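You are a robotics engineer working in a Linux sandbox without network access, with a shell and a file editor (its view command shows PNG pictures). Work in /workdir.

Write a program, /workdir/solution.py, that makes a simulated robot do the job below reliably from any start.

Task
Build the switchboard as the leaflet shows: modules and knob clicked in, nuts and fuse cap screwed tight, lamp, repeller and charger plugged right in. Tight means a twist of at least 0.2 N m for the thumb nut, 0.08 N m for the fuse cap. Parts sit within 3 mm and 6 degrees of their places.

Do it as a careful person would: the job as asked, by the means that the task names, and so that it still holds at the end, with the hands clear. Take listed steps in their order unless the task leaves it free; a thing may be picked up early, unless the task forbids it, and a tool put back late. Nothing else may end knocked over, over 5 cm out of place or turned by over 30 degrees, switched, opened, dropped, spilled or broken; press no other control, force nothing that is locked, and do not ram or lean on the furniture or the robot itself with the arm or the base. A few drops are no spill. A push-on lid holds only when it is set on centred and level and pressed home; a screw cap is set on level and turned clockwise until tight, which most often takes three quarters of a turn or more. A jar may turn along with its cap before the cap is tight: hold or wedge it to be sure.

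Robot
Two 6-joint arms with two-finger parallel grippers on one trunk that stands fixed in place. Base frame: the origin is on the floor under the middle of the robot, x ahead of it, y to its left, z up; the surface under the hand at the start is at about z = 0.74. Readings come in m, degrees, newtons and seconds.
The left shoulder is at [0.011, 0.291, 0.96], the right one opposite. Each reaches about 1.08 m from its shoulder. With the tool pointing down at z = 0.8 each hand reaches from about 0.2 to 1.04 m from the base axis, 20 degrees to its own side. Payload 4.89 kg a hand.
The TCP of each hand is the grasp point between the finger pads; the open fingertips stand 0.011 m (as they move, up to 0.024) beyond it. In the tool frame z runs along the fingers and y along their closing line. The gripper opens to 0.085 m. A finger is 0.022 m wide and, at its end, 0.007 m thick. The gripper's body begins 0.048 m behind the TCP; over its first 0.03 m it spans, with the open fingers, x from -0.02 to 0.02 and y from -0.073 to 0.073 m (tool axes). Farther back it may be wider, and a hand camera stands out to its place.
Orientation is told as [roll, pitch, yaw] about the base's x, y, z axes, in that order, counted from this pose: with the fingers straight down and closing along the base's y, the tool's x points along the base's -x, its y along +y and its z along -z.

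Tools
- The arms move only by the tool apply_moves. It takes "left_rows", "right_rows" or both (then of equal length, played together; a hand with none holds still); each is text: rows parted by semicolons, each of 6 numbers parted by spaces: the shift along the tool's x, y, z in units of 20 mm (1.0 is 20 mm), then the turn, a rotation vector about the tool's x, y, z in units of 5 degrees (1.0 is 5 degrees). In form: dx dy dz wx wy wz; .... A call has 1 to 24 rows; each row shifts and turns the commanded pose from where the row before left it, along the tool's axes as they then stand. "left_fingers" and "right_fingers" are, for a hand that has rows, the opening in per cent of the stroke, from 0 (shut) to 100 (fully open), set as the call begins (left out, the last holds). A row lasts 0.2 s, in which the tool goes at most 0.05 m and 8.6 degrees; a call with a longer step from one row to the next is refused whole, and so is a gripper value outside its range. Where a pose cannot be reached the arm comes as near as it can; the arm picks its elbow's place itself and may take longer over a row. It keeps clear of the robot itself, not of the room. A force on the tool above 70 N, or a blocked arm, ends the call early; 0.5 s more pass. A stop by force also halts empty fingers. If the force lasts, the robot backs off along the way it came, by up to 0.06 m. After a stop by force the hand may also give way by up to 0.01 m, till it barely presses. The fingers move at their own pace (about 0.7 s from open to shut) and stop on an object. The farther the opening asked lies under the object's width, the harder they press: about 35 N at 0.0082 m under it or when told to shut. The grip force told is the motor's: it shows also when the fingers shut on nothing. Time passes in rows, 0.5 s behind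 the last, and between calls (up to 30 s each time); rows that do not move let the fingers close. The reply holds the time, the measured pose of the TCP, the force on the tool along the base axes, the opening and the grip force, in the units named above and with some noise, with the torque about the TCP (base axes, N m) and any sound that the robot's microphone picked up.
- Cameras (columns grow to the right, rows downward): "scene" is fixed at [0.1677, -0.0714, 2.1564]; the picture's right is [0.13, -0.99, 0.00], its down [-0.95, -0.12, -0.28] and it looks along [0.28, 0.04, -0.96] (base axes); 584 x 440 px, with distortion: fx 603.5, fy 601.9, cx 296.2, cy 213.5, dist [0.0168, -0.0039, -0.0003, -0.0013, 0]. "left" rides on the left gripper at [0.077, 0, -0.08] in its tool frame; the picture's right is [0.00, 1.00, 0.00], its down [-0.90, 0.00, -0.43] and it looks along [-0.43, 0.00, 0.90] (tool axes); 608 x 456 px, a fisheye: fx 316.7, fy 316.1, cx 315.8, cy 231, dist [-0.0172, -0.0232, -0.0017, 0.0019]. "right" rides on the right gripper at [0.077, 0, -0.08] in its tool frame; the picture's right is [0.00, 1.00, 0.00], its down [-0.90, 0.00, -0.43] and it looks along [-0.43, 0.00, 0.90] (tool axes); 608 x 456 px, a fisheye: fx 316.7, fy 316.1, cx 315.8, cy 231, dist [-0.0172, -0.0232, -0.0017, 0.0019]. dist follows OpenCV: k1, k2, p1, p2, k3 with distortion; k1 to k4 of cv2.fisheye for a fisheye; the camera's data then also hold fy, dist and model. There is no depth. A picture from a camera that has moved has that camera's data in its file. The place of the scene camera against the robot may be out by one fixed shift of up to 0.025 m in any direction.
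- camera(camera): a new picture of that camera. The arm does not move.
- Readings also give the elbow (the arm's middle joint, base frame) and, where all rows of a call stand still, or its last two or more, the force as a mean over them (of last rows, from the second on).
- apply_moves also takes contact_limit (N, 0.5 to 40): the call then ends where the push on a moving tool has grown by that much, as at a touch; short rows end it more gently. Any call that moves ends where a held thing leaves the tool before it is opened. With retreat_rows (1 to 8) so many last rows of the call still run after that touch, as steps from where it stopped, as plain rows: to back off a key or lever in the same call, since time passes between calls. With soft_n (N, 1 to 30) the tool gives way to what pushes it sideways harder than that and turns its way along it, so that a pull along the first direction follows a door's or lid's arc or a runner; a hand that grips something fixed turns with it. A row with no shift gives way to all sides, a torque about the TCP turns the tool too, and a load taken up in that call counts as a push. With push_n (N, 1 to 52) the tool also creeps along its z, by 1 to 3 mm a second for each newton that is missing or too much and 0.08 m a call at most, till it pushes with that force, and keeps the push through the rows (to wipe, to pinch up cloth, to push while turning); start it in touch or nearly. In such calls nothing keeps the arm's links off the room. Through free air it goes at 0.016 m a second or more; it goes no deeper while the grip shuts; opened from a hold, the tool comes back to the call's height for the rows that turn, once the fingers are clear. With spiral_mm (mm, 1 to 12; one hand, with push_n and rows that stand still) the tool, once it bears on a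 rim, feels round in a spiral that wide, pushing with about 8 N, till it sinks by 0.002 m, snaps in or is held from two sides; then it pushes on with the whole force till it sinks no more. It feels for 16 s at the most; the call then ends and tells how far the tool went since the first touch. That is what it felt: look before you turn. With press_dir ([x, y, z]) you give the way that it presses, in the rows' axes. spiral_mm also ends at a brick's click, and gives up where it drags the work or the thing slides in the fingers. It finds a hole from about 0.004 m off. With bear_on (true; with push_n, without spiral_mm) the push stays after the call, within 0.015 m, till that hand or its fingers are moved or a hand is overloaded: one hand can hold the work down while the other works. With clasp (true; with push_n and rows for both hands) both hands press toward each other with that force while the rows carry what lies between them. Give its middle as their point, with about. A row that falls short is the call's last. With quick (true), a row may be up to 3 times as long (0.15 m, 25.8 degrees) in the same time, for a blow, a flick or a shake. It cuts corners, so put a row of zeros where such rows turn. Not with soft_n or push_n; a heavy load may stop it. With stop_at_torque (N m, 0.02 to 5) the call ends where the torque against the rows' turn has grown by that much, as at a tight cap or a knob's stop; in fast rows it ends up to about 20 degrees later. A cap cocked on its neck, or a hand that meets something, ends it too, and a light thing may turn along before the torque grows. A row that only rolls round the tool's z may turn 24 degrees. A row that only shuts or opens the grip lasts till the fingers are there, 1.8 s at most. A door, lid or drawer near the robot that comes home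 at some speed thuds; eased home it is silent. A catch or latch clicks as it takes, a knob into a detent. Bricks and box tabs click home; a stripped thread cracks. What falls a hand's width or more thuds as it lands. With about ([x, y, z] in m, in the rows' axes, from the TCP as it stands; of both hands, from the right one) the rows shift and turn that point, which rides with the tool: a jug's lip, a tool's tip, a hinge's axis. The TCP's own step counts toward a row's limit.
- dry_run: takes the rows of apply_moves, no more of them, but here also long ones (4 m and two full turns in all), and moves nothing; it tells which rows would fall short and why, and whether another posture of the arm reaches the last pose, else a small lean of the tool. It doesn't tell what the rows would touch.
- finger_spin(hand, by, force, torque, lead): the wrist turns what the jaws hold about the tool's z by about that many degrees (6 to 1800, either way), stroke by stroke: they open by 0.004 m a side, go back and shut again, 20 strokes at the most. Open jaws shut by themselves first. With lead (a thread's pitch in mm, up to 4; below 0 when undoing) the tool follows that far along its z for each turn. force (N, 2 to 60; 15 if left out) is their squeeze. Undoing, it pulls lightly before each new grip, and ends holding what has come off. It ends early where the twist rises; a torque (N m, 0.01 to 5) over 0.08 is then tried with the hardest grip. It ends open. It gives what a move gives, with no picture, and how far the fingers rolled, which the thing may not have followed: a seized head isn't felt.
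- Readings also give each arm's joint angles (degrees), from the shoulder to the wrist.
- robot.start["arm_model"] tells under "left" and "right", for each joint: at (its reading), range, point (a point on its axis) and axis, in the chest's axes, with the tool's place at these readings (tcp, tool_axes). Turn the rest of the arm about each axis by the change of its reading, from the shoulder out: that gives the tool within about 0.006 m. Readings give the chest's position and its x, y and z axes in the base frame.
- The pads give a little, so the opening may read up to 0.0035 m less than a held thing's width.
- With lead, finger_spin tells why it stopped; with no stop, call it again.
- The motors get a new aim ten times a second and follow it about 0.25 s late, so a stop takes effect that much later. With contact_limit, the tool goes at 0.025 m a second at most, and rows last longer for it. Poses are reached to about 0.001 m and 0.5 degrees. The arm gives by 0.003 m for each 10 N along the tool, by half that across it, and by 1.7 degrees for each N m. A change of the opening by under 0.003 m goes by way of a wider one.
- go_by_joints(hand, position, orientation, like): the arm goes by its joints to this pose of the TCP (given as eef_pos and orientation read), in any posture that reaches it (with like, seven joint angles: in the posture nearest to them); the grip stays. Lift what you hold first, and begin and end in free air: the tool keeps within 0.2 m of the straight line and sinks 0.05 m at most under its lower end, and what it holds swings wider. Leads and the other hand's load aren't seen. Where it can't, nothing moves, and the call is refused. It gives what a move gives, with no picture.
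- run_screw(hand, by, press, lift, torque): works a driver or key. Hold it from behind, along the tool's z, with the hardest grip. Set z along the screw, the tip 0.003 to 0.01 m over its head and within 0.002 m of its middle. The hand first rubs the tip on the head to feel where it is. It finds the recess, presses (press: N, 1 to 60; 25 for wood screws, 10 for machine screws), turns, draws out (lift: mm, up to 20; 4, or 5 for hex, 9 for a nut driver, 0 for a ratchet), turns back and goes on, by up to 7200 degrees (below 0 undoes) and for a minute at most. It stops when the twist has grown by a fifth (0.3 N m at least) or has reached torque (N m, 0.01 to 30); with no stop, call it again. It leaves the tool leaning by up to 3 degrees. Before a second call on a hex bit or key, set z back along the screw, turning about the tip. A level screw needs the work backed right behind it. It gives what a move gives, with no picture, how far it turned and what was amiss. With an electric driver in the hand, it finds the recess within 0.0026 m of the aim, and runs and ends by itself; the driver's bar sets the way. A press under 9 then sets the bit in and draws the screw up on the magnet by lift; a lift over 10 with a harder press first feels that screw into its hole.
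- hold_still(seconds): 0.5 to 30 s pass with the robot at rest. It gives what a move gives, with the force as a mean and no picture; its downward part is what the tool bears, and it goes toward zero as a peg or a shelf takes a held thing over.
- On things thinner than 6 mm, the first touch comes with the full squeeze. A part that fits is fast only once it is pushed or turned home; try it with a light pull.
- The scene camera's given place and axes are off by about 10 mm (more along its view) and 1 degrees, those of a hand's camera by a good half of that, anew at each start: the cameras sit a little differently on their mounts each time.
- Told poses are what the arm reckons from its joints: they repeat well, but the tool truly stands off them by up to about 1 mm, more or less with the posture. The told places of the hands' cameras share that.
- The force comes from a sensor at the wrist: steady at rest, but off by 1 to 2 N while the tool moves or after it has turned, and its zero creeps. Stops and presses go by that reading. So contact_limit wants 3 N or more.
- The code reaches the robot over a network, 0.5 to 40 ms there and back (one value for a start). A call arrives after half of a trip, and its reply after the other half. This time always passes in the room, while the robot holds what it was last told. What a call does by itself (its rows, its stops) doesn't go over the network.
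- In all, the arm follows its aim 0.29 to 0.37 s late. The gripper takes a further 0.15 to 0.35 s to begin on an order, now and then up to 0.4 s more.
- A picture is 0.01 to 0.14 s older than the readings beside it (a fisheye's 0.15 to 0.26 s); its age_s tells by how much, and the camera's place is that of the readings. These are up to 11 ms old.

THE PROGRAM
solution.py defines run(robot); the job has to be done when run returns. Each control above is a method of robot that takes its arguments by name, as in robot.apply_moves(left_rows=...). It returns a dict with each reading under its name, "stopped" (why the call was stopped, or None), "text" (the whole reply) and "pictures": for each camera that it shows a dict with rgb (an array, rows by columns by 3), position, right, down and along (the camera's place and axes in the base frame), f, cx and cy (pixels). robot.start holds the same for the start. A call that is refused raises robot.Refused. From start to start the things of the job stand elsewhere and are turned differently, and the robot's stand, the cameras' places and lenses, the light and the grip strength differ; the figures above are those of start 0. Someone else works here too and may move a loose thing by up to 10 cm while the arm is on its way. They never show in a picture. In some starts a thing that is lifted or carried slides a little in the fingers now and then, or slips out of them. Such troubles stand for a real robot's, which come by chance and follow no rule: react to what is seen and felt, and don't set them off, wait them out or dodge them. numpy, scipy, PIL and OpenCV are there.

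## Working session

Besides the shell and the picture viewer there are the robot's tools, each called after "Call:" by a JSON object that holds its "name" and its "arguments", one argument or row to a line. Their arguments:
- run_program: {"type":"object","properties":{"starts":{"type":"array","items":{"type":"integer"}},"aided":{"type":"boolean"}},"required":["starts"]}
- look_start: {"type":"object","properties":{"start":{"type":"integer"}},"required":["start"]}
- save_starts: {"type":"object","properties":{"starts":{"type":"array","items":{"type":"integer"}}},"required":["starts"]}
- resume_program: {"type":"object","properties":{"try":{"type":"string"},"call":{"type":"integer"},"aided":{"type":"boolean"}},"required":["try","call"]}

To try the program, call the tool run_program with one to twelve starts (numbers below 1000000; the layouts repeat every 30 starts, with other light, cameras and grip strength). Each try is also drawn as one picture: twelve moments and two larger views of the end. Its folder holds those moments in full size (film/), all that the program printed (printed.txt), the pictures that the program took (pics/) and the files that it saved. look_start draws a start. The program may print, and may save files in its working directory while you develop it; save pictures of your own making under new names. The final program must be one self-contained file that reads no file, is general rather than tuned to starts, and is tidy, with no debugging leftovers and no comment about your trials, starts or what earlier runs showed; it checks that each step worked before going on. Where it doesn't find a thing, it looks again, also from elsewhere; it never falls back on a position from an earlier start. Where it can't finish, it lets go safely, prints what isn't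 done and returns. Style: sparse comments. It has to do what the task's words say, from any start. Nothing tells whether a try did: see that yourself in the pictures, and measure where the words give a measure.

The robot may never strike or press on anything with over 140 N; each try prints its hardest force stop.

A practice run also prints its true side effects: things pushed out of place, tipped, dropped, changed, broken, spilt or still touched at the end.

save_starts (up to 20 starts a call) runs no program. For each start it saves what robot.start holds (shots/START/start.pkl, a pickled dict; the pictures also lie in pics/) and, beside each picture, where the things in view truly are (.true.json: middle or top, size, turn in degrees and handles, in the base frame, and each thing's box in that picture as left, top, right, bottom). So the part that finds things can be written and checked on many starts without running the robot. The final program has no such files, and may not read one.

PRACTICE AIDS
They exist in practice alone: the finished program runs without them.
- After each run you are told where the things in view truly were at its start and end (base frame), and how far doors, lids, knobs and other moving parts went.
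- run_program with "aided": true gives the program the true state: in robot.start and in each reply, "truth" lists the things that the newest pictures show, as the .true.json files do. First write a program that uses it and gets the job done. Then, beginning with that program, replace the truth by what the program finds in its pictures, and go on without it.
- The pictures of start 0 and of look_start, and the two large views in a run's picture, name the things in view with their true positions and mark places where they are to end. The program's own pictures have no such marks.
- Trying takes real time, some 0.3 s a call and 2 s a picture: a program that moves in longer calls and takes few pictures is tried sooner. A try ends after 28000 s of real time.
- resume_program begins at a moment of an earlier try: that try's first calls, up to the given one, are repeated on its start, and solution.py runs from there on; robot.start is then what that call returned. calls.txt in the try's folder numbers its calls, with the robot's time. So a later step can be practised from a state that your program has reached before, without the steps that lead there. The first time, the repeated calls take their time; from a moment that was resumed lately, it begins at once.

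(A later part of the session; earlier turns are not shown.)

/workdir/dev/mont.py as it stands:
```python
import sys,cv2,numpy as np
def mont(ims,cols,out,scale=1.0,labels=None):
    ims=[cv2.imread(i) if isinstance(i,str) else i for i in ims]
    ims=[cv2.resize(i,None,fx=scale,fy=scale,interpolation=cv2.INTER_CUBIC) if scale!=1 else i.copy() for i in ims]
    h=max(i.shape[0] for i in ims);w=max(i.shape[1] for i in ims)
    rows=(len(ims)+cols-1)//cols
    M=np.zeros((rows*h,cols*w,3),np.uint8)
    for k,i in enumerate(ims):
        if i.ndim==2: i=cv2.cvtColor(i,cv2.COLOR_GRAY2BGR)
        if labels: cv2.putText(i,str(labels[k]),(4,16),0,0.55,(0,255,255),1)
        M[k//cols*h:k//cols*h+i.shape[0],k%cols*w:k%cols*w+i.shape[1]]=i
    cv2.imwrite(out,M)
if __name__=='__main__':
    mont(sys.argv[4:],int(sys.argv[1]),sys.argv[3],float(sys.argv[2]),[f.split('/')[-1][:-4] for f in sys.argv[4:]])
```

Call:
{"name": "run_program", "arguments": {
  "starts": [248,250,254,255,256,258,260,263]
}}

```text
start 248: the program ran to its end; ended at 1759 s after 676 calls; force stops 0; side effects: none; picture: runs/047_start248/film.png
truly, at the start (base frame, m): surface box middle [0.533, -0.056, 0.777], turned 178.0 degrees; module grid middle [0.485, 0.237, 0.756], turned 4.0 degrees; cover plate middle [0.686, 0.278, 0.772], turned -88.0 degrees; cartridge fuse middle [0.536, -0.533, 0.752], turned 94.0 degrees; socket module middle [0.688, -0.27, 0.764], turned -90.0 degrees; switch module middle [0.603, -0.255, 0.766], turned -90.0 degrees; switch module middle [0.603, -0.299, 0.766], turned -90.0 degrees; socket module middle [0.688, -0.345, 0.764], turned -90.0 degrees; fuse module middle [0.603, -0.343, 0.77], turned -90.0 degrees; pilot module middle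 [0.603, -0.387, 0.765], turned -90.0 degrees; dimmer module middle [0.624, -0.458, 0.771], turned -31.0 degrees; switch module middle [0.598, -0.548, 0.758], turned -152.0 degrees; socket module middle [0.688, -0.42, 0.764], turned -90.0 degrees; thumb nut middle [0.517, -0.223, 0.751], turned 69.0 degrees; thumb nut middle [0.446, -0.345, 0.747], turned -144.0 degrees; fuse cap middle [0.51, -0.407, 0.76], turned 13.0 degrees
truly, at the end (base frame, m): surface box middle [0.532, -0.057, 0.777], turned 178.0 degrees; module grid middle [0.533, -0.057, 0.792], turned 178.0 degrees; cover plate middle [0.533, -0.057, 0.81], turned -2.0 degrees; cartridge fuse middle [0.594, -0.026, 0.823], turned 155.0 degrees; socket module middle [0.58, -0.092, 0.794], turned -2.0 degrees; switch module middle [0.52, -0.09, 0.795], turned 179.0 degrees; switch module middle [0.544, -0.091, 0.795], turned -2.0 degrees; socket module middle [0.484, -0.089, 0.794], turned -2.0 degrees; fuse module middle [0.594, -0.026, 0.8], turned -1.0 degrees; pilot module middle [0.57, -0.025, 0.794], turned -2.0 degrees; dimmer module middle [0.546, -0.024, 0.8], turned -2.0 degrees; switch module middle [0.522, -0.024, 0.795], turned -1.0 degrees; socket module middle [0.486, -0.023, 0.794], turned -2.0 degrees; thumb nut middle [0.442, -0.054, 0.812], turned -39.0 degrees; thumb nut middle [0.622, -0.06, 0.812], turned -123.0 degrees; fuse cap middle [0.594, -0.026, 0.827], turned 13.0 degrees
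All parts are fitted.

start 250: the program ran to its end; ended at 1727 s after 649 calls; force stops 0; side effects: none; picture: runs/047_start250/film.png
truly, at the start (base frame, m): surface box middle [0.562, 0.025, 0.777], turned 8.0 degrees; module grid middle [0.574, 0.308, 0.755], turned 155.0 degrees; cover plate middle [0.821, 0.319, 0.772], turned -93.0 degrees; cartridge fuse middle [0.588, -0.399, 0.76], turned 118.0 degrees; socket module middle [0.788, -0.17, 0.764], turned -90.0 degrees; switch module middle [0.691, -0.133, 0.766], turned 80.0 degrees; switch module middle [0.703, -0.199, 0.766], turned -90.0 degrees; socket module middle [0.788, -0.245, 0.764], turned -90.0 degrees; fuse module middle [0.703, -0.243, 0.77], turned -90.0 degrees; pilot module middle [0.703, -0.287, 0.765], turned -90.0 degrees; dimmer module middle [0.703, -0.331, 0.771], turned -90.0 degrees; switch module middle [0.697, -0.394, 0.766], turned 75.0 degrees; socket module middle [0.788, -0.32, 0.764], turned -90.0 degrees; thumb nut middle [0.627, -0.192, 0.755], turned 58.0 degrees; thumb nut middle [0.477, -0.204, 0.747], turned -74.0 degrees; fuse cap middle [0.599, -0.34, 0.76], turned -105.0 degrees
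truly, at the end (base frame, m): surface box middle [0.562, 0.024, 0.777], turned 9.0 degrees; module grid middle [0.563, 0.024, 0.792], turned 8.0 degrees; cover plate middle [0.563, 0.024, 0.81], turned -172.0 degrees; cartridge fuse middle [0.509, -0.017, 0.823], turned 122.0 degrees; socket module middle [0.511, 0.05, 0.794], turned 9.0 degrees; switch module middle [0.57, 0.058, 0.795], turned 9.0 degrees; switch module middle [0.546, 0.055, 0.795], turned -172.0 degrees; socket module middle [0.606, 0.064, 0.794], turned 8.0 degrees; fuse module middle [0.508, -0.018, 0.8], turned -171.0 degrees; pilot module middle [0.532, -0.013, 0.794], turned -172.0 degrees; dimmer module middle [0.556, -0.01, 0.8], turned 8.0 degrees; switch module middle [0.579, -0.007, 0.795], turned 8.0 degrees; socket module middle [0.615, -0.002, 0.794], turned 8.0 degrees; thumb nut middle [0.473, 0.01, 0.812], turned 9.0 degrees; thumb nut middle [0.651, 0.037, 0.812], turned -73.0 degrees; fuse cap middle [0.508, -0.018, 0.827], turned -104.0 degrees
All parts are fitted.

start 254: the program ran to its end; ended at 1631 s after 613 calls; force stops 0; side effects: none; picture: runs/047_start254/film.png
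truly, at the start (base frame, m): surface box middle [0.54, 0.024, 0.777], turned -1.0 degrees; module grid middle [0.593, 0.276, 0.759], turned -57.0 degrees; cover plate middle [0.801, 0.28, 0.772], turned -90.0 degrees; cartridge fuse middle [0.682, -0.445, 0.752], turned -128.0 degrees; socket module middle [0.774, -0.151, 0.764], turned -49.0 degrees; switch module middle [0.703, -0.155, 0.766], turned -90.0 degrees; switch module middle [0.703, -0.199, 0.766], turned -90.0 degrees; socket module middle [0.772, -0.236, 0.764], turned 131.0 degrees; fuse module middle [0.703, -0.243, 0.77], turned -90.0 degrees; pilot module middle [0.703, -0.287, 0.765], turned -90.0 degrees; dimmer module middle [0.703, -0.331, 0.771], turned -90.0 degrees; switch module middle [0.772, -0.503, 0.758], turned 124.0 degrees; socket module middle [0.78, -0.357, 0.764], turned 57.0 degrees; thumb nut middle [0.47, -0.12, 0.747], turned -156.0 degrees; thumb nut middle [0.574, -0.225, 0.75], turned 99.0 degrees; fuse cap middle [0.597, -0.3, 0.76], turned -157.0 degrees
truly, at the end (base frame, m): surface box middle [0.54, 0.024, 0.777], turned -1.0 degrees; module grid middle [0.539, 0.023, 0.792], turned -1.0 degrees; cover plate middle [0.54, 0.023, 0.81], turned -1.0 degrees; cartridge fuse middle [0.478, -0.009, 0.823], turned -38.0 degrees; socket module middle [0.492, 0.057, 0.794], turned -1.0 degrees; switch module middle [0.552, 0.056, 0.795], turned 179.0 degrees; switch module middle [0.528, 0.056, 0.795], turned 179.0 degrees; socket module middle [0.588, 0.055, 0.794], turned 179.0 degrees; fuse module middle [0.478, -0.009, 0.8], turned -180.0 degrees; pilot module middle [0.502, -0.009, 0.794], turned -1.0 degrees; dimmer module middle [0.526, -0.009, 0.8], turned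 -1.0 degrees; switch module middle [0.55, -0.011, 0.795], turned 179.0 degrees; socket module middle [0.586, -0.011, 0.794], turned 179.0 degrees; thumb nut middle [0.63, 0.022, 0.812], turned 178.0 degrees; thumb nut middle [0.45, 0.025, 0.812], turned 116.0 degrees; fuse cap middle [0.478, -0.009, 0.827], turned -156.0 degrees
All parts are fitted.

start 255: the program ran to its end; ended at 1636 s after 628 calls; force stops 0; side effects: none; picture: runs/047_start255/film.png
truly, at the start (base frame, m): surface box middle [0.615, 0.058, 0.777], turned -4.0 degrees; module grid middle [0.486, 0.367, 0.758], turned 50.0 degrees; cover plate middle [0.709, 0.343, 0.772], turned -95.0 degrees; cartridge fuse middle [0.66, -0.451, 0.752], turned -8.0 degrees; socket module middle [0.683, -0.158, 0.764], turned -60.0 degrees; switch module middle [0.599, -0.114, 0.763], turned 10.0 degrees; switch module middle [0.603, -0.199, 0.766], turned -90.0 degrees; socket module middle [0.701, -0.254, 0.764], turned -93.0 degrees; fuse module middle [0.603, -0.243, 0.77], turned -90.0 degrees; pilot module middle [0.603, -0.287, 0.765], turned -90.0 degrees; dimmer module middle [0.603, -0.331, 0.771], turned -90.0 degrees; switch module middle [0.653, -0.507, 0.758], turned -99.0 degrees; socket module middle [0.686, -0.342, 0.764], turned -127.0 degrees; thumb nut middle [0.526, -0.187, 0.755], turned 146.0 degrees; thumb nut middle [0.502, -0.239, 0.755], turned 61.0 degrees; fuse cap middle [0.516, -0.345, 0.76], turned 143.0 degrees
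truly, at the end (base frame, m): surface box middle [0.615, 0.058, 0.777], turned -4.0 degrees; module grid middle [0.614, 0.058, 0.792], turned -4.0 degrees; cover plate middle [0.615, 0.058, 0.81], turned 176.0 degrees; cartridge fuse middle [0.552, 0.03, 0.823], turned 90.0 degrees; socket module middle [0.569, 0.094, 0.794], turned -4.0 degrees; switch module middle [0.605, 0.092, 0.795], turned -4.0 degrees; switch module middle [0.629, 0.09, 0.795], turned 175.0 degrees; socket module middle [0.665, 0.087, 0.794], turned -5.0 degrees; fuse module middle [0.552, 0.029, 0.8], turned 176.0 degrees; pilot module middle [0.576, 0.028, 0.794], turned -4.0 degrees; dimmer module middle [0.6, 0.026, 0.8], turned -4.0 degrees; switch module middle [0.624, 0.024, 0.795], turned 176.0 degrees; socket module middle [0.66, 0.021, 0.794], turned 176.0 degrees; thumb nut middle [0.525, 0.065, 0.812], turned -179.0 degrees; thumb nut middle [0.704, 0.052, 0.812], turned 5.0 degrees; fuse cap middle [0.552, 0.029, 0.827], turned 173.0 degrees
All parts are fitted.

start 256: the program ran to its end; ended at 1739 s after 648 calls; force stops 0; side effects: none; picture: runs/047_start256/film.png
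truly, at the start (base frame, m): surface box middle [0.665, -0.047, 0.777], turned -84.0 degrees; module grid middle [0.44, 0.31, 0.752], turned 100.0 degrees; cover plate middle [0.785, 0.266, 0.758], turned -177.0 degrees; cartridge fuse middle [0.481, -0.564, 0.752], turned 177.0 degrees; socket module middle [0.688, -0.27, 0.764], turned -90.0 degrees; switch module middle [0.601, -0.235, 0.766], turned 111.0 degrees; switch module middle [0.575, -0.302, 0.766], turned -86.0 degrees; socket module middle [0.688, -0.345, 0.764], turned -90.0 degrees; fuse module middle [0.603, -0.343, 0.77], turned -90.0 degrees; pilot module middle [0.603, -0.387, 0.765], turned -90.0 degrees; dimmer module middle [0.603, -0.431, 0.771], turned -90.0 degrees; switch module middle [0.533, -0.557, 0.758], turned 132.0 degrees; socket module middle [0.688, -0.42, 0.764], turned -90.0 degrees; thumb nut middle [0.41, -0.26, 0.747], turned -114.0 degrees; thumb nut middle [0.49, -0.347, 0.755], turned -97.0 degrees; fuse cap middle [0.456, -0.406, 0.751], turned -91.0 degrees
truly, at the end (base frame, m): surface box middle [0.664, -0.047, 0.777], turned -84.0 degrees; module grid middle [0.663, -0.046, 0.792], turned -85.0 degrees; cover plate middle [0.664, -0.046, 0.81], turned 95.0 degrees; socket module middle [0.692, 0.005, 0.794], turned -85.0 degrees; switch module middle [0.632, -0.061, 0.795], turned -85.0 degrees; switch module middle [0.695, -0.031, 0.795], turned 96.0 degrees; socket module middle [0.701, -0.091, 0.794], turned -84.0 degrees; fuse module middle [0.625, 0.011, 0.8], turned 96.0 degrees; pilot module middle [0.627, -0.013, 0.794], turned 96.0 degrees; dimmer module middle [0.63, -0.037, 0.8], turned 96.0 degrees; switch module middle [0.698, -0.055, 0.795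], turned -85.0 degrees; socket module middle [0.635, -0.097, 0.794], turned -84.0 degrees; thumb nut middle [0.673, -0.136, 0.812], turned -170.0 degrees; thumb nut middle [0.656, 0.043, 0.812], turned -61.0 degrees; fuse cap middle [0.625, 0.011, 0.828], turned -133.0 degrees; dimmer knob middle [0.63, -0.037, 0.821], turned 126.0 degrees
All parts are fitted.

start 258: the program ran to its end; ended at 1679 s after 637 calls; force stops 0; side effects: none; picture: runs/047_start258/film.png
truly, at the start (base frame, m): surface box middle [0.466, 0.041, 0.777], turned -146.0 degrees; module grid middle [0.486, 0.356, 0.757], turned -45.0 degrees; cover plate middle [0.722, 0.347, 0.772], turned -88.0 degrees; cartridge fuse middle [0.33, -0.342, 0.752], turned 120.0 degrees; socket module middle [0.708, -0.158, 0.764], turned -77.0 degrees; switch module middle [0.603, -0.155, 0.766], turned -90.0 degrees; switch module middle [0.603, -0.199, 0.766], turned -90.0 degrees; socket module middle [0.698, -0.229, 0.764], turned 110.0 degrees; fuse module middle [0.603, -0.243, 0.77], turned -90.0 degrees; pilot module middle [0.603, -0.287, 0.765], turned -90.0 degrees; dimmer module middle [0.617, -0.332, 0.771], turned -90.0 degrees; switch module middle [0.573, -0.435, 0.758], turned -68.0 degrees; socket module middle [0.688, -0.32, 0.764], turned -90.0 degrees; thumb nut middle [0.533, -0.135, 0.755], turned 179.0 degrees; thumb nut middle [0.532, -0.209, 0.755], turned -69.0 degrees; fuse cap middle [0.404, -0.348, 0.752], turned -12.0 degrees
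truly, at the end (base frame, m): surface box middle [0.465, 0.039, 0.777], turned -146.0 degrees; module grid middle [0.466, 0.039, 0.792], turned -146.0 degrees; cover plate middle [0.466, 0.04, 0.81], turned -146.0 degrees; socket module middle [0.524, 0.039, 0.794], turned 34.0 degrees; switch module middle [0.437, 0.06, 0.795], turned -146.0 degrees; switch module middle [0.494, 0.019, 0.796], turned -145.0 degrees; socket module middle [0.445, -0.015, 0.794], turned -146.0 degrees; fuse module middle [0.497, 0.1, 0.8], turned -144.0 degrees; pilot module middle [0.477, 0.087, 0.794], turned 34.0 degrees; dimmer module middle [0.457, 0.074, 0.8], turned 34.0 degrees; switch module middle [0.474, 0.006, 0.795], turned 34.0 degrees; socket module middle [0.407, 0.039, 0.794], turned 36.0 degrees; thumb nut middle [0.39, -0.011, 0.812], turned 152.0 degrees; thumb nut middle [0.539, 0.09, 0.812], turned -90.0 degrees; fuse cap middle [0.497, 0.1, 0.827], turned 18.0 degrees; dimmer knob middle [0.457, 0.074, 0.821], turned 1.0 degrees
All parts are fitted.

start 260: the program ran to its end; ended at 1839 s after 724 calls; force stops 0; side effects: none; picture: runs/047_start260/film.png
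truly, at the start (base frame, m): surface box middle [0.612, 0.025, 0.777], turned -5.0 degrees; module grid middle [0.492, 0.329, 0.756], turned 10.0 degrees; cover plate middle [0.683, 0.344, 0.772], turned -78.0 degrees; cartridge fuse middle [0.493, -0.371, 0.76], turned 178.0 degrees; socket module middle [0.691, -0.12, 0.762], turned 163.0 degrees; switch module middle [0.58, -0.143, 0.766], turned 113.0 degrees; switch module middle [0.603, -0.199, 0.766], turned -90.0 degrees; socket module middle [0.688, -0.245, 0.764], turned -90.0 degrees; fuse module middle [0.603, -0.243, 0.77], turned -90.0 degrees; pilot module middle [0.603, -0.287, 0.765], turned -90.0 degrees; dimmer module middle [0.603, -0.331, 0.771], turned -90.0 degrees; switch module middle [0.666, -0.481, 0.758], turned 147.0 degrees; socket module middle [0.688, -0.32, 0.764], turned -90.0 degrees; thumb nut middle [0.407, -0.122, 0.747], turned -71.0 degrees; thumb nut middle [0.529, -0.236, 0.755], turned -159.0 degrees; fuse cap middle [0.417, -0.216, 0.752], turned -160.0 degrees
truly, at the end (base frame, m): surface box middle [0.612, 0.025, 0.777], turned -5.0 degrees; module grid middle [0.612, 0.025, 0.792], turned -5.0 degrees; cover plate middle [0.613, 0.026, 0.81], turned -5.0 degrees; socket module middle [0.567, 0.062, 0.794], turned 176.0 degrees; switch module middle [0.627, 0.057, 0.795], turned 175.0 degrees; switch module middle [0.603, 0.059, 0.795], turned 175.0 degrees; socket module middle [0.663, 0.054, 0.794], turned -5.0 degrees; fuse module middle [0.55, -0.003, 0.8], turned 176.0 degrees; pilot module middle [0.573, -0.005, 0.794], turned 175.0 degrees; dimmer module middle [0.597, -0.006, 0.8], turned -5.0 degrees; switch module middle [0.621, -0.009, 0.795],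 turned 175.0 degrees; socket module middle [0.657, -0.012, 0.794], turned -4.0 degrees; thumb nut middle [0.702, 0.018, 0.812], turned 79.0 degrees; thumb nut middle [0.522, 0.033, 0.812], turned -143.0 degrees; fuse cap middle [0.55, -0.003, 0.827], turned -99.0 degrees; dimmer knob middle [0.597, -0.006, 0.821], turned -55.0 degrees
All parts are fitted.

start 263: the program ran to its end; ended at 1708 s after 642 calls; force stops 0; side effects: none; picture: runs/047_start263/film.png
truly, at the start (base frame, m): surface box middle [0.593, 0.029, 0.777], turned 177.0 degrees; module grid middle [0.528, 0.319, 0.756], turned -174.0 degrees; cover plate middle [0.724, 0.331, 0.772], turned -91.0 degrees; cartridge fuse middle [0.492, -0.405, 0.752], turned 171.0 degrees; socket module middle [0.717, -0.117, 0.762], turned 75.0 degrees; switch module middle [0.603, -0.155, 0.766], turned -90.0 degrees; switch module middle [0.603, -0.199, 0.766], turned -90.0 degrees; socket module middle [0.688, -0.245, 0.764], turned -90.0 degrees; fuse module middle [0.603, -0.243, 0.77], turned -90.0 degrees; pilot module middle [0.603, -0.287, 0.765], turned -90.0 degrees; dimmer module middle [0.615, -0.35, 0.771], turned 176.0 degrees; switch module middle [0.555, -0.464, 0.758], turned 173.0 degrees; socket module middle [0.688, -0.32, 0.764], turned -90.0 degrees; thumb nut middle [0.494, -0.162, 0.755], turned 3.0 degrees; thumb nut middle [0.55, -0.229, 0.755], turned 1.0 degrees; fuse cap middle [0.488, -0.302, 0.76], turned -84.0 degrees
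truly, at the end (base frame, m): surface box middle [0.591, 0.027, 0.777], turned 177.0 degrees; module grid middle [0.591, 0.027, 0.792], turned 177.0 degrees; cover plate middle [0.591, 0.027, 0.81], turned 177.0 degrees; socket module middle [0.637, -0.008, 0.794], turned -2.0 degrees; switch module middle [0.58, 0.061, 0.795], turned 178.0 degrees; switch module middle [0.577, -0.005, 0.795], turned 178.0 degrees; socket module middle [0.541, -0.004, 0.794], turned -3.0 degrees; fuse module middle [0.652, 0.057, 0.799], turned 179.0 degrees; pilot module middle [0.628, 0.058, 0.794], turned 178.0 degrees; dimmer module middle [0.604, 0.06, 0.8], turned 177.0 degrees; switch module middle [0.601, -0.006, 0.795], turned 178.0 degrees; socket module middle [0.544, 0.062, 0.794], turned -3.0 degrees; thumb nut middle [0.501, 0.032, 0.812], turned -52.0 degrees; thumb nut middle [0.681, 0.023, 0.812], turned -53.0 degrees; fuse cap middle [0.652, 0.057, 0.827], turned -23.0 degrees; dimmer knob middle [0.604, 0.06, 0.821], turned 117.0 degrees
All parts are fitted.
```

```bash
cd /workdir; cat dev/ends.py; python dev/ends.py 047; tail -5 runs/047_start260/calls.txt; ls runs/047_start260/film | head -20
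```

```text
"""ends.py RUN : the program's last two pictures of each start"""
import sys,glob,cv2,numpy as np
sys.path.insert(0,'/workdir/dev')
from mont import mont
ims=[];lab=[]
for d in sorted(glob.glob(f'/workdir/runs/{sys.argv[1]}_start*')):
    F=sorted(glob.glob(d+'/pics/*.png'),key=lambda f:int(f.split('/')[-1].split('_')[0]))
    for f in F[-2:]:
        ims.append((255*(cv2.imread(f)[50:390,130:500]/255.)**.75).astype(np.uint8));lab.append(d.split('start')[1])
mont(ims,4,'/workdir/view/a.png',1.25,lab)
720 1825.9 s apply_moves
721 1825.9 s camera
722 1829.8 s apply_moves
723 1829.8 s camera
724 1838.7 s apply_moves
00_0s.png
01_40s.png
02_114s.png
03_161s.png
04_257s.png
05_368s.png
06_576s.png
07_802s.png
08_1067s.png
09_1256s.png
10_1652s.png
11_1839s.png
```

View /workdir/view/a.png

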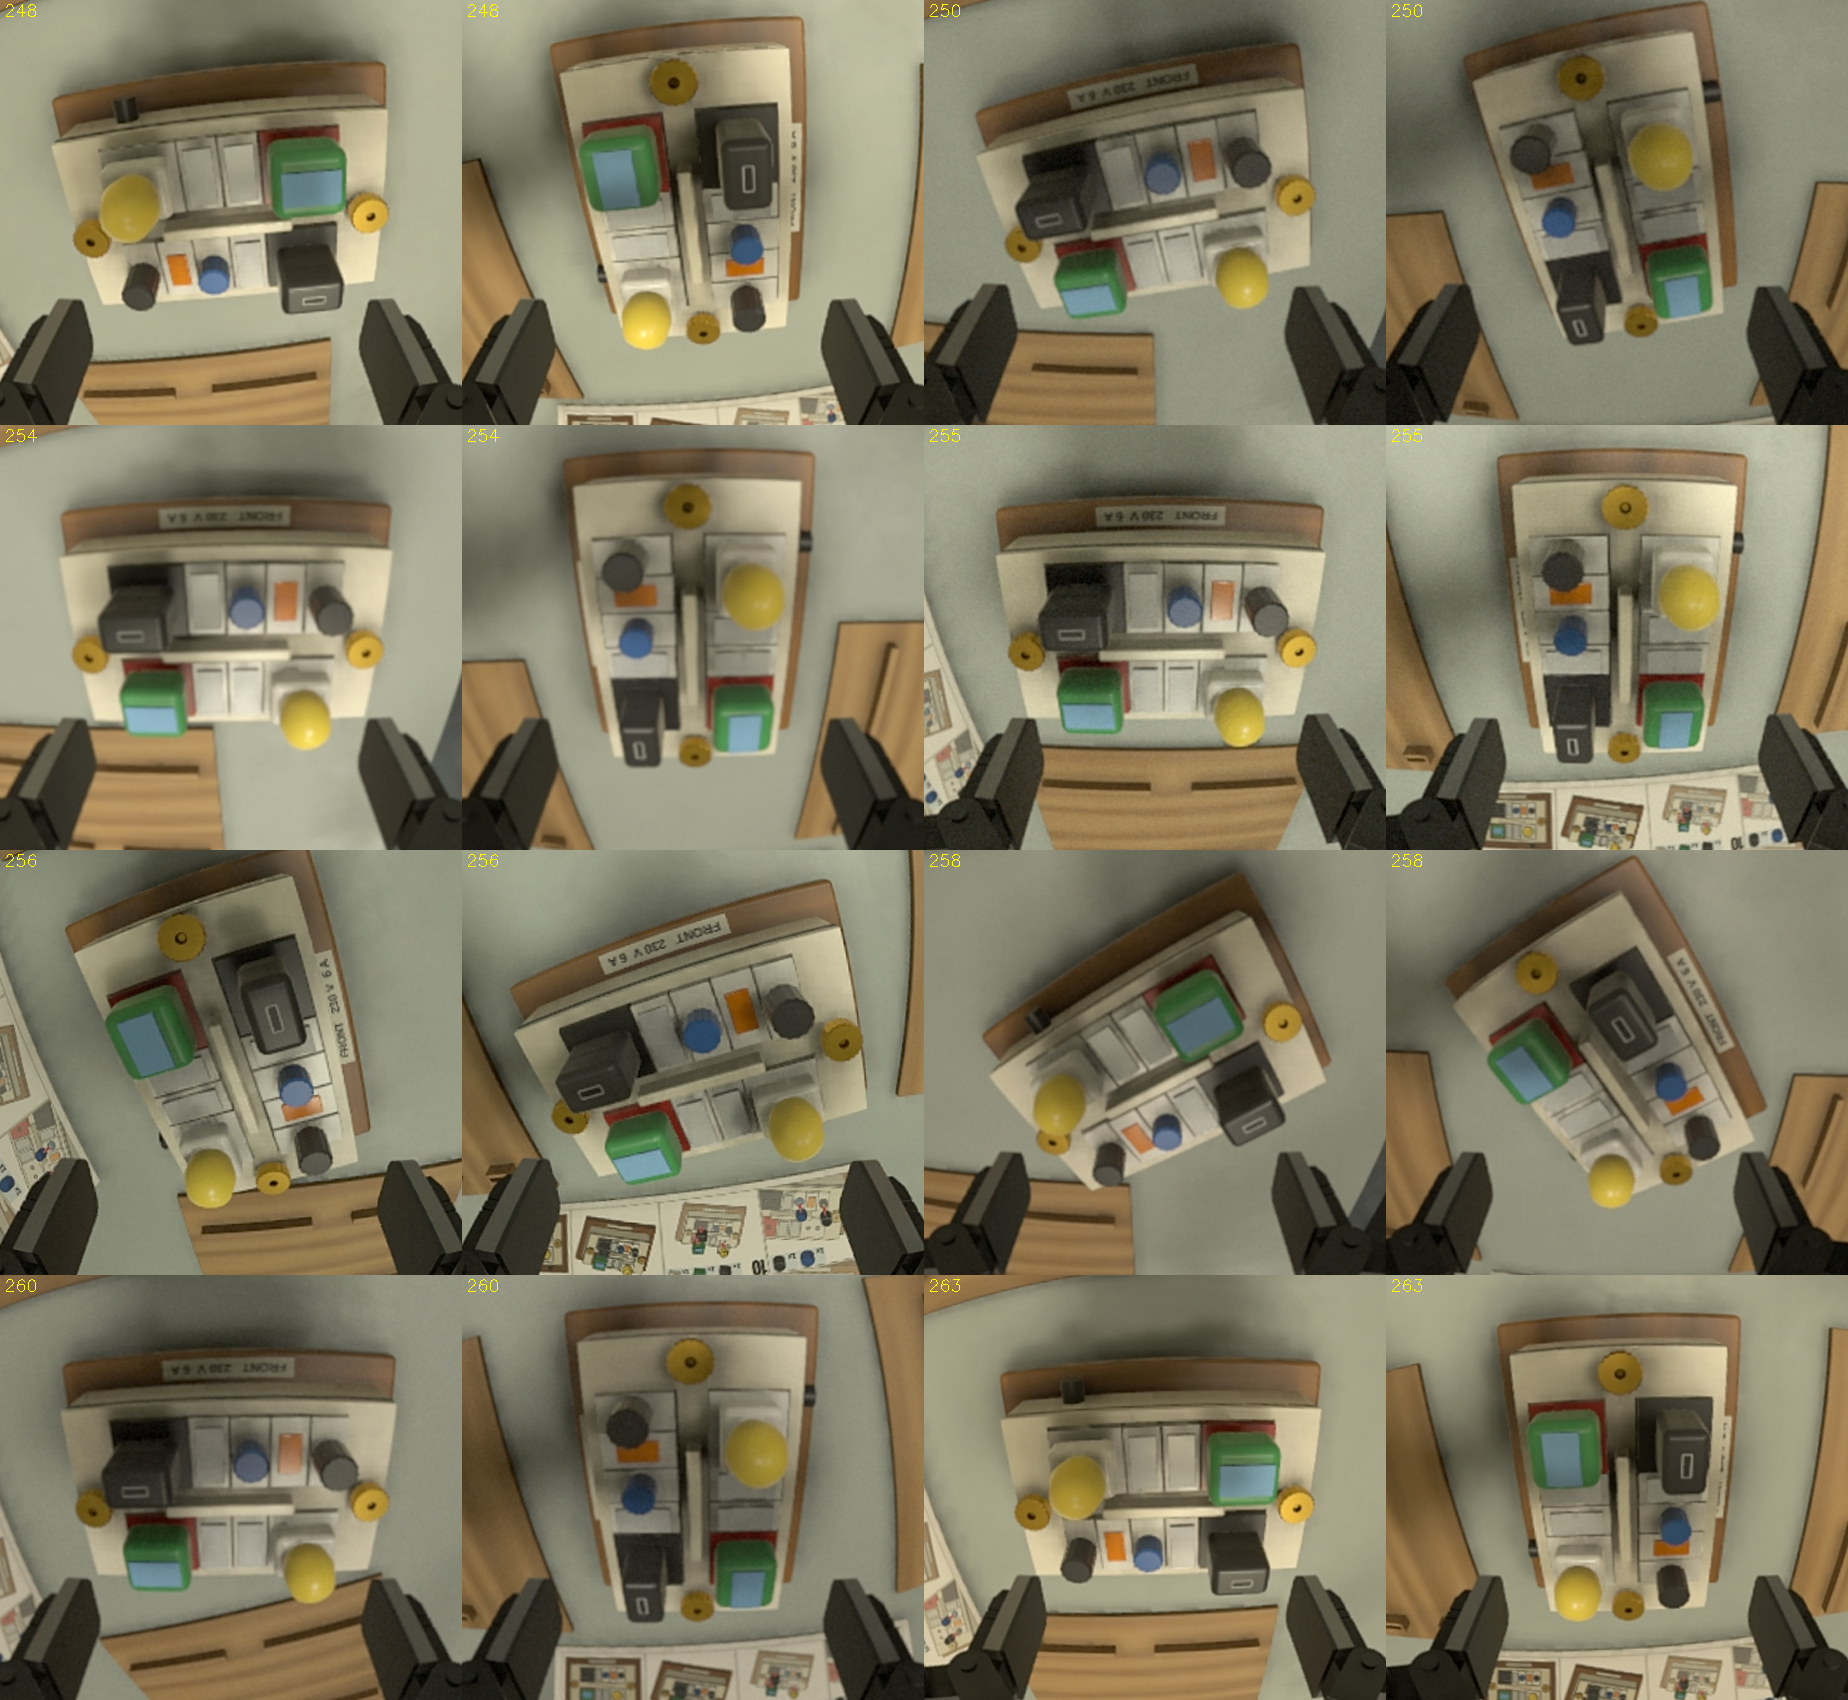

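```bash
cd /workdir && cmp solution.py bak/solution047.py
```

```text
(no output)
```

Call:
{"name": "run_program", "arguments": {
  "starts": [302,303,306,307,309,312,313,322]
}}

```text
start 302: the program ran to its end; ended at 1643 s after 608 calls; force stops 0; side effects: none; picture: runs/048_start302/film.png
truly, at the start (base frame, m): surface box middle [0.644, 0.039, 0.777], turned -95.0 degrees; module grid middle [0.497, 0.332, 0.755], turned -178.0 degrees; cover plate middle [0.721, 0.348, 0.772], turned -89.0 degrees; cartridge fuse middle [0.474, -0.409, 0.752], turned -96.0 degrees; socket module middle [0.688, -0.17, 0.764], turned -90.0 degrees; switch module middle [0.603, -0.155, 0.766], turned -90.0 degrees; switch module middle [0.516, -0.207, 0.766], turned 138.0 degrees; socket module middle [0.697, -0.247, 0.764], turned -109.0 degrees; fuse module middle [0.603, -0.243, 0.77], turned -90.0 degrees; pilot module middle [0.603, -0.287, 0.765], turned -90.0 degrees; dimmer module middle [0.543, -0.334, 0.771], turned -180.0 degrees; switch module middle [0.653, -0.428, 0.758], turned -26.0 degrees; socket module middle [0.688, -0.32, 0.764], turned -90.0 degrees; thumb nut middle [0.449, -0.127, 0.747], turned -26.0 degrees; thumb nut middle [0.435, -0.182, 0.747], turned 112.0 degrees; fuse cap middle [0.354, -0.192, 0.752], turned -115.0 degrees
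truly, at the end (base frame, m): surface box middle [0.644, 0.04, 0.777], turned -95.0 degrees; module grid middle [0.644, 0.04, 0.792], turned -95.0 degrees; cover plate middle [0.644, 0.04, 0.81], turned 85.0 degrees; socket module middle [0.681, 0.085, 0.794], turned -95.0 degrees; switch module middle [0.676, 0.025, 0.795], turned -95.0 degrees; switch module middle [0.678, 0.049, 0.795], turned -95.0 degrees; socket module middle [0.673, -0.011, 0.794], turned -95.0 degrees; fuse module middle [0.616, 0.102, 0.8], turned -93.0 degrees; pilot module middle [0.614, 0.078, 0.794], turned 86.0 degrees; dimmer module middle [0.613, 0.055, 0.8], turned -95.0 degrees; switch module middle [0.61, 0.031, 0.795], turned -94.0 degrees; socket module middle [0.607, -0.005, 0.794], turned -95.0 degrees; thumb nut middle [0.651, 0.13, 0.812], turned -87.0 degrees; thumb nut middle [0.637, -0.05, 0.812], turned 120.0 degrees; fuse cap middle [0.616, 0.102, 0.827], turned -113.0 degrees; dimmer knob middle [0.613, 0.055, 0.821], turned 123.0 degrees
All parts are fitted.

start 303: the program ran to its end; ended at 1611 s after 609 calls; force stops 0; side effects: none; picture: runs/048_start303/film.png
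truly, at the start (base frame, m): surface box middle [0.458, -0.094, 0.777], turned -8.0 degrees; module grid middle [0.479, 0.22, 0.755], turned 8.0 degrees; cover plate middle [0.803, 0.286, 0.759], turned -172.0 degrees; cartridge fuse middle [0.535, -0.534, 0.752], turned 173.0 degrees; socket module middle [0.688, -0.27, 0.764], turned -90.0 degrees; switch module middle [0.603, -0.255, 0.766], turned -90.0 degrees; switch module middle [0.603, -0.299, 0.766], turned -90.0 degrees; socket module middle [0.703, -0.336, 0.764], turned 89.0 degrees; fuse module middle [0.603, -0.343, 0.77], turned -90.0 degrees; pilot module middle [0.603, -0.387, 0.765], turned -90.0 degrees; dimmer module middle [0.565, -0.458, 0.771], turned -149.0 degrees; switch module middle [0.604, -0.533, 0.758], turned -83.0 degrees; socket module middle [0.688, -0.42, 0.764], turned -90.0 degrees; thumb nut middle [0.431, -0.253, 0.747], turned 62.0 degrees; thumb nut middle [0.519, -0.344, 0.755], turned -19.0 degrees; fuse cap middle [0.486, -0.459, 0.76], turned -3.0 degrees
truly, at the end (base frame, m): surface box middle [0.457, -0.094, 0.777], turned -8.0 degrees; module grid middle [0.457, -0.094, 0.792], turned -8.0 degrees; cover plate middle [0.457, -0.094, 0.81], turned 172.0 degrees; cartridge fuse middle [0.393, -0.118, 0.823], turned -136.0 degrees; socket module middle [0.414, -0.055, 0.794], turned -8.0 degrees; switch module middle [0.473, -0.063, 0.795], turned 172.0 degrees; switch module middle [0.45, -0.06, 0.795], turned -8.0 degrees; socket module middle [0.509, -0.068, 0.794], turned 172.0 degrees; fuse module middle [0.393, -0.118, 0.8], turned -7.0 degrees; pilot module middle [0.417, -0.122, 0.794], turned -7.0 degrees; dimmer module middle [0.441, -0.125, 0.801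], turned 172.0 degrees; switch module middle [0.465, -0.128, 0.795], turned -8.0 degrees; socket module middle [0.5, -0.133, 0.794], turned -8.0 degrees; thumb nut middle [0.546, -0.106, 0.812], turned 3.0 degrees; thumb nut middle [0.368, -0.082, 0.812], turned -48.0 degrees; fuse cap middle [0.393, -0.118, 0.827], turned 84.0 degrees
All parts are fitted.

start 306: the program ran to its end; ended at 1622 s after 590 calls; force stops 0; side effects: none; picture: runs/048_start306/film.png
truly, at the start (base frame, m): surface box middle [0.452, -0.012, 0.777], turned -141.0 degrees; module grid middle [0.44, 0.284, 0.753], turned -136.0 degrees; cover plate middle [0.705, 0.392, 0.759], turned 13.0 degrees; cartridge fuse middle [0.44, -0.509, 0.752], turned -166.0 degrees; socket module middle [0.688, -0.22, 0.764], turned -90.0 degrees; switch module middle [0.603, -0.205, 0.766], turned -90.0 degrees; switch module middle [0.603, -0.249, 0.766], turned -90.0 degrees; socket module middle [0.709, -0.289, 0.764], turned -15.0 degrees; fuse module middle [0.617, -0.293, 0.77], turned -70.0 degrees; pilot module middle [0.603, -0.337, 0.765], turned -90.0 degrees; dimmer module middle [0.603, -0.381, 0.771], turned -90.0 degrees; switch module middle [0.603, -0.425, 0.766], turned -90.0 degrees; socket module middle [0.688, -0.37, 0.764], turned -90.0 degrees; thumb nut middle [0.443, -0.201, 0.747], turned 68.0 degrees; thumb nut middle [0.536, -0.278, 0.755], turned -86.0 degrees; fuse cap middle [0.521, -0.332, 0.76], turned 128.0 degrees
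truly, at the end (base frame, m): surface box middle [0.449, -0.01, 0.777], turned -142.0 degrees; module grid middle [0.449, -0.009, 0.792], turned -142.0 degrees; cover plate middle [0.449, -0.009, 0.81], turned 38.0 degrees; socket module middle [0.507, -0.005, 0.794], turned -142.0 degrees; switch module middle [0.46, -0.042, 0.795], turned -141.0 degrees; switch module middle [0.479, -0.028, 0.795], turned -141.0 degrees; socket module middle [0.432, -0.065, 0.794], turned 39.0 degrees; fuse module middle [0.475, 0.054, 0.8], turned 40.0 degrees; pilot module middle [0.456, 0.039, 0.795], turned 39.0 degrees; dimmer module middle [0.437, 0.024, 0.8], turned 38.0 degrees; switch module middle [0.419, 0.009, 0.795], turned 38.0 degrees; socket module middle [0.391, -0.014, 0.794], turned 39.0 degrees; thumb nut middle [0.378, -0.066, 0.812], turned 41.0 degrees; thumb nut middle [0.519, 0.046, 0.812], turned -122.0 degrees; fuse cap middle [0.475, 0.054, 0.827], turned -171.0 degrees; dimmer knob middle [0.437, 0.024, 0.821], turned 24.0 degrees
All parts are fitted.

start 307: the program ran to its end; ended at 1585 s after 595 calls; force stops 0; side effects: none; picture: runs/048_start307/film.png
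truly, at the start (base frame, m): surface box middle [0.565, 0.035, 0.777], turned -90.0 degrees; module grid middle [0.593, 0.382, 0.757], turned 111.0 degrees; cover plate middle [0.826, 0.362, 0.772], turned -90.0 degrees; cartridge fuse middle [0.59, -0.366, 0.76], turned 56.0 degrees; socket module middle [0.788, -0.17, 0.764], turned -90.0 degrees; switch module middle [0.681, -0.132, 0.766], turned -112.0 degrees; switch module middle [0.703, -0.199, 0.766], turned -90.0 degrees; socket module middle [0.788, -0.245, 0.764], turned -90.0 degrees; fuse module middle [0.682, -0.248, 0.77], turned 95.0 degrees; pilot module middle [0.703, -0.287, 0.765], turned -90.0 degrees; dimmer module middle [0.703, -0.331, 0.771], turned -90.0 degrees; switch module middle [0.702, -0.426, 0.758], turned -152.0 degrees; socket module middle [0.788, -0.32, 0.764], turned -90.0 degrees; thumb nut middle [0.499, -0.137, 0.747], turned -172.0 degrees; thumb nut middle [0.469, -0.186, 0.747], turned -19.0 degrees; fuse cap middle [0.427, -0.293, 0.752], turned -53.0 degrees
truly, at the end (base frame, m): surface box middle [0.565, 0.034, 0.777], turned -90.0 degrees; module grid middle [0.565, 0.035, 0.792], turned -91.0 degrees; cover plate middle [0.565, 0.035, 0.81], turned 89.0 degrees; socket module middle [0.598, 0.082, 0.794], turned -91.0 degrees; switch module middle [0.598, 0.022, 0.795], turned -91.0 degrees; switch module middle [0.598, 0.046, 0.795], turned -90.0 degrees; socket module middle [0.597, -0.014, 0.794], turned -91.0 degrees; fuse module middle [0.532, 0.095, 0.8], turned -89.0 degrees; pilot module middle [0.532, 0.071, 0.794], turned -91.0 degrees; dimmer module middle [0.532, 0.047, 0.8], turned 89.0 degrees; switch module middle [0.531, 0.023, 0.795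], turned -91.0 degrees; socket module middle [0.531, -0.013, 0.794], turned -90.0 degrees; thumb nut middle [0.564, -0.056, 0.812], turned 132.0 degrees; thumb nut middle [0.566, 0.124, 0.812], turned -72.0 degrees; fuse cap middle [0.532, 0.095, 0.827], turned -23.0 degrees; dimmer knob middle [0.532, 0.047, 0.821], turned -64.0 degrees
All parts are fitted.

start 309: the program ran to its end; ended at 1618 s after 613 calls; force stops 0; side effects: none; picture: runs/048_start309/film.png
truly, at the start (base frame, m): surface box middle [0.439, 0.024, 0.777], turned -23.0 degrees; module grid middle [0.494, 0.386, 0.759], turned 52.0 degrees; cover plate middle [0.701, 0.375, 0.772], turned -91.0 degrees; cartridge fuse middle [0.583, -0.433, 0.752], turned 11.0 degrees; socket module middle [0.702, -0.139, 0.764], turned 42.0 degrees; switch module middle [0.625, -0.134, 0.766], turned -34.0 degrees; switch module middle [0.603, -0.199, 0.766], turned -90.0 degrees; socket module middle [0.674, -0.24, 0.764], turned 103.0 degrees; fuse module middle [0.603, -0.243, 0.77], turned -90.0 degrees; pilot module middle [0.603, -0.287, 0.765], turned -90.0 degrees; dimmer module middle [0.603, -0.331, 0.771], turned -90.0 degrees; switch module middle [0.603, -0.375, 0.766], turned -90.0 degrees; socket module middle [0.688, -0.32, 0.764], turned -90.0 degrees; thumb nut middle [0.501, -0.184, 0.755], turned 5.0 degrees; thumb nut middle [0.476, -0.237, 0.751], turned 98.0 degrees; fuse cap middle [0.434, -0.307, 0.752], turned -46.0 degrees
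truly, at the end (base frame, m): surface box middle [0.438, 0.023, 0.777], turned -23.0 degrees; module grid middle [0.438, 0.023, 0.792], turned -23.0 degrees; cover plate middle [0.439, 0.022, 0.81], turned 157.0 degrees; cartridge fuse middle [0.37, 0.016, 0.823], turned 75.0 degrees; socket module middle [0.407, 0.072, 0.794], turned 157.0 degrees; switch module middle [0.436, -0.012, 0.795], turned -23.0 degrees; switch module middle [0.44, 0.058, 0.795], turned 157.0 degrees; socket module middle [0.495, 0.034, 0.794], turned 157.0 degrees; fuse module middle [0.37, 0.016, 0.8], turned 158.0 degrees; pilot module middle [0.392, 0.007, 0.794], turned 157.0 degrees; dimmer module middle [0.414, -0.003, 0.8], turned -23.0 degrees; switch module middle [0.462, 0.049, 0.795], turned -23.0 degrees; socket module middle [0.469, -0.027, 0.794], turned -23.0 degrees; thumb nut middle [0.356, 0.059, 0.812], turned -46.0 degrees; thumb nut middle [0.521, -0.013, 0.812], turned 47.0 degrees; fuse cap middle [0.37, 0.016, 0.827], turned 44.0 degrees
All parts are fitted.

start 312: the program ran to its end; ended at 1690 s after 641 calls; force stops 0; side effects: none; picture: runs/048_start312/film.png
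truly, at the start (base frame, m): surface box middle [0.681, -0.079, 0.777], turned -83.0 degrees; module grid middle [0.392, 0.0, 0.747], turned -85.0 degrees; cover plate middle [0.678, 0.236, 0.772], turned -91.0 degrees; cartridge fuse middle [0.539, -0.498, 0.76], turned 38.0 degrees; socket module middle [0.688, -0.27, 0.764], turned -90.0 degrees; switch module middle [0.603, -0.255, 0.766], turned -90.0 degrees; switch module middle [0.603, -0.299, 0.766], turned -90.0 degrees; socket module middle [0.688, -0.345, 0.764], turned -90.0 degrees; fuse module middle [0.603, -0.343, 0.77], turned -90.0 degrees; pilot module middle [0.622, -0.395, 0.765], turned 132.0 degrees; dimmer module middle [0.573, -0.46, 0.771], turned 80.0 degrees; switch module middle [0.442, -0.552, 0.758], turned 24.0 degrees; socket module middle [0.688, -0.42, 0.764], turned -90.0 degrees; thumb nut middle [0.535, -0.273, 0.755], turned -59.0 degrees; thumb nut middle [0.441, -0.26, 0.747], turned 175.0 degrees; fuse cap middle [0.426, -0.331, 0.752], turned -176.0 degrees
truly, at the end (base frame, m): surface box middle [0.681, -0.079, 0.777], turned -83.0 degrees; module grid middle [0.68, -0.079, 0.792], turned -83.0 degrees; cover plate middle [0.681, -0.079, 0.81], turned -83.0 degrees; socket module middle [0.707, -0.027, 0.794], turned -83.0 degrees; switch module middle [0.715, -0.087, 0.795], turned -83.0 degrees; switch module middle [0.712, -0.063, 0.795], turned 97.0 degrees; socket module middle [0.719, -0.122, 0.794], turned -83.0 degrees; fuse module middle [0.641, -0.023, 0.8], turned -82.0 degrees; pilot module middle [0.643, -0.047, 0.794], turned -83.0 degrees; dimmer module middle [0.646, -0.071, 0.8], turned -83.0 degrees; switch module middle [0.649, -0.095,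 0.795], turned 96.0 degrees; socket module middle [0.654, -0.13, 0.794], turned -83.0 degrees; thumb nut middle [0.67, 0.011, 0.812], turned -23.0 degrees; thumb nut middle [0.692, -0.168, 0.812], turned 102.0 degrees; fuse cap middle [0.641, -0.023, 0.827], turned -146.0 degrees; dimmer knob middle [0.646, -0.071, 0.821], turned -174.0 degrees
All parts are fitted.

start 313: the program ran to its end; ended at 2104 s after 802 calls; force stops 0; side effects: none; picture: runs/048_start313/film.png
truly, at the start (base frame, m): surface box middle [0.46, 0.076, 0.777], turned -1.0 degrees; module grid middle [0.481, 0.344, 0.756], turned -162.0 degrees; cover plate middle [0.719, 0.349, 0.772], turned -93.0 degrees; cartridge fuse middle [0.477, -0.443, 0.752], turned -154.0 degrees; socket module middle [0.688, -0.17, 0.764], turned -90.0 degrees; switch module middle [0.549, -0.12, 0.765], turned 167.0 degrees; switch module middle [0.603, -0.199, 0.766], turned -90.0 degrees; socket module middle [0.688, -0.245, 0.764], turned -90.0 degrees; fuse module middle [0.603, -0.243, 0.77], turned -90.0 degrees; pilot module middle [0.603, -0.287, 0.765], turned -90.0 degrees; dimmer module middle [0.61, -0.351, 0.771], turned -84.0 degrees; switch module middle [0.607, -0.43, 0.758], turned -93.0 degrees; socket module middle [0.688, -0.32, 0.764], turned -90.0 degrees; thumb nut middle [0.412, -0.237, 0.747], turned 132.0 degrees; thumb nut middle [0.523, -0.225, 0.755], turned -90.0 degrees; fuse cap middle [0.387, -0.182, 0.752], turned -19.0 degrees
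truly, at the end (base frame, m): surface box middle [0.459, 0.076, 0.777], turned -1.0 degrees; module grid middle [0.458, 0.075, 0.792], turned -1.0 degrees; cover plate middle [0.459, 0.076, 0.81], turned 179.0 degrees; cartridge fuse middle [0.398, 0.043, 0.823], turned -123.0 degrees; socket module middle [0.411, 0.109, 0.794], turned -1.0 degrees; switch module middle [0.469, 0.042, 0.795], turned 179.0 degrees; switch module middle [0.447, 0.109, 0.795], turned 179.0 degrees; socket module middle [0.507, 0.107, 0.794], turned -1.0 degrees; fuse module middle [0.398, 0.044, 0.8], turned 179.0 degrees; pilot module middle [0.421, 0.044, 0.794], turned 179.0 degrees; dimmer module middle [0.445, 0.043, 0.8], turned -1.0 degrees; switch module middle [0.471, 0.109, 0.795], turned -1.0 degrees; socket module middle [0.505, 0.041, 0.794], turned -1.0 degrees; thumb nut middle [0.369, 0.078, 0.812], turned 98.0 degrees; thumb nut middle [0.549, 0.074, 0.812], turned -84.0 degrees; fuse cap middle [0.398, 0.044, 0.827], turned -15.0 degrees
All parts are fitted.

start 322: the program ran to its end; ended at 1775 s after 663 calls; force stops 0; side effects: none; picture: runs/048_start322/film.png
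truly, at the start (base frame, m): surface box middle [0.587, 0.034, 0.777], turned 18.0 degrees; module grid middle [0.522, 0.346, 0.754], turned 176.0 degrees; cover plate middle [0.775, 0.335, 0.772], turned -90.0 degrees; cartridge fuse middle [0.536, -0.368, 0.76], turned -8.0 degrees; socket module middle [0.724, -0.163, 0.764], turned -11.0 degrees; switch module middle [0.632, -0.144, 0.766], turned -50.0 degrees; switch module middle [0.653, -0.199, 0.766], turned -90.0 degrees; socket module middle [0.721, -0.241, 0.764], turned -136.0 degrees; fuse module middle [0.653, -0.243, 0.77], turned -90.0 degrees; pilot module middle [0.594, -0.298, 0.765], turned 134.0 degrees; dimmer module middle [0.637, -0.349, 0.771], turned 83.0 degrees; switch module middle [0.69, -0.453, 0.758], turned -2.0 degrees; socket module middle [0.738, -0.32, 0.764], turned -90.0 degrees; thumb nut middle [0.419, -0.134, 0.747], turned -150.0 degrees; thumb nut middle [0.509, -0.181, 0.747], turned -137.0 degrees; fuse cap middle [0.379, -0.266, 0.752], turned -113.0 degrees
truly, at the end (base frame, m): surface box middle [0.583, 0.035, 0.777], turned 17.0 degrees; module grid middle [0.583, 0.036, 0.792], turned 17.0 degrees; cover plate middle [0.583, 0.036, 0.81], turned -163.0 degrees; socket module middle [0.528, 0.053, 0.794], turned 17.0 degrees; switch module middle [0.585, 0.071, 0.795], turned 17.0 degrees; switch module middle [0.562, 0.063, 0.795], turned -163.0 degrees; socket module middle [0.62, 0.081, 0.794], turned -163.0 degrees; fuse module middle [0.536, -0.014, 0.8], turned 18.0 degrees; pilot module middle [0.559, -0.007, 0.794], turned -163.0 degrees; dimmer module middle [0.582, 0.001, 0.8], turned 18.0 degrees; switch module middle [0.605, 0.008, 0.795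], turned 18.0 degrees; socket module middle [0.639, 0.018, 0.794], turned 17.0 degrees; thumb nut middle [0.497, 0.008, 0.812], turned 158.0 degrees; thumb nut middle [0.669, 0.062, 0.812], turned -164.0 degrees; fuse cap middle [0.536, -0.014, 0.827], turned -84.0 degrees; dimmer knob middle [0.582, 0.001, 0.821], turned 51.0 degrees
All parts are fitted.
```

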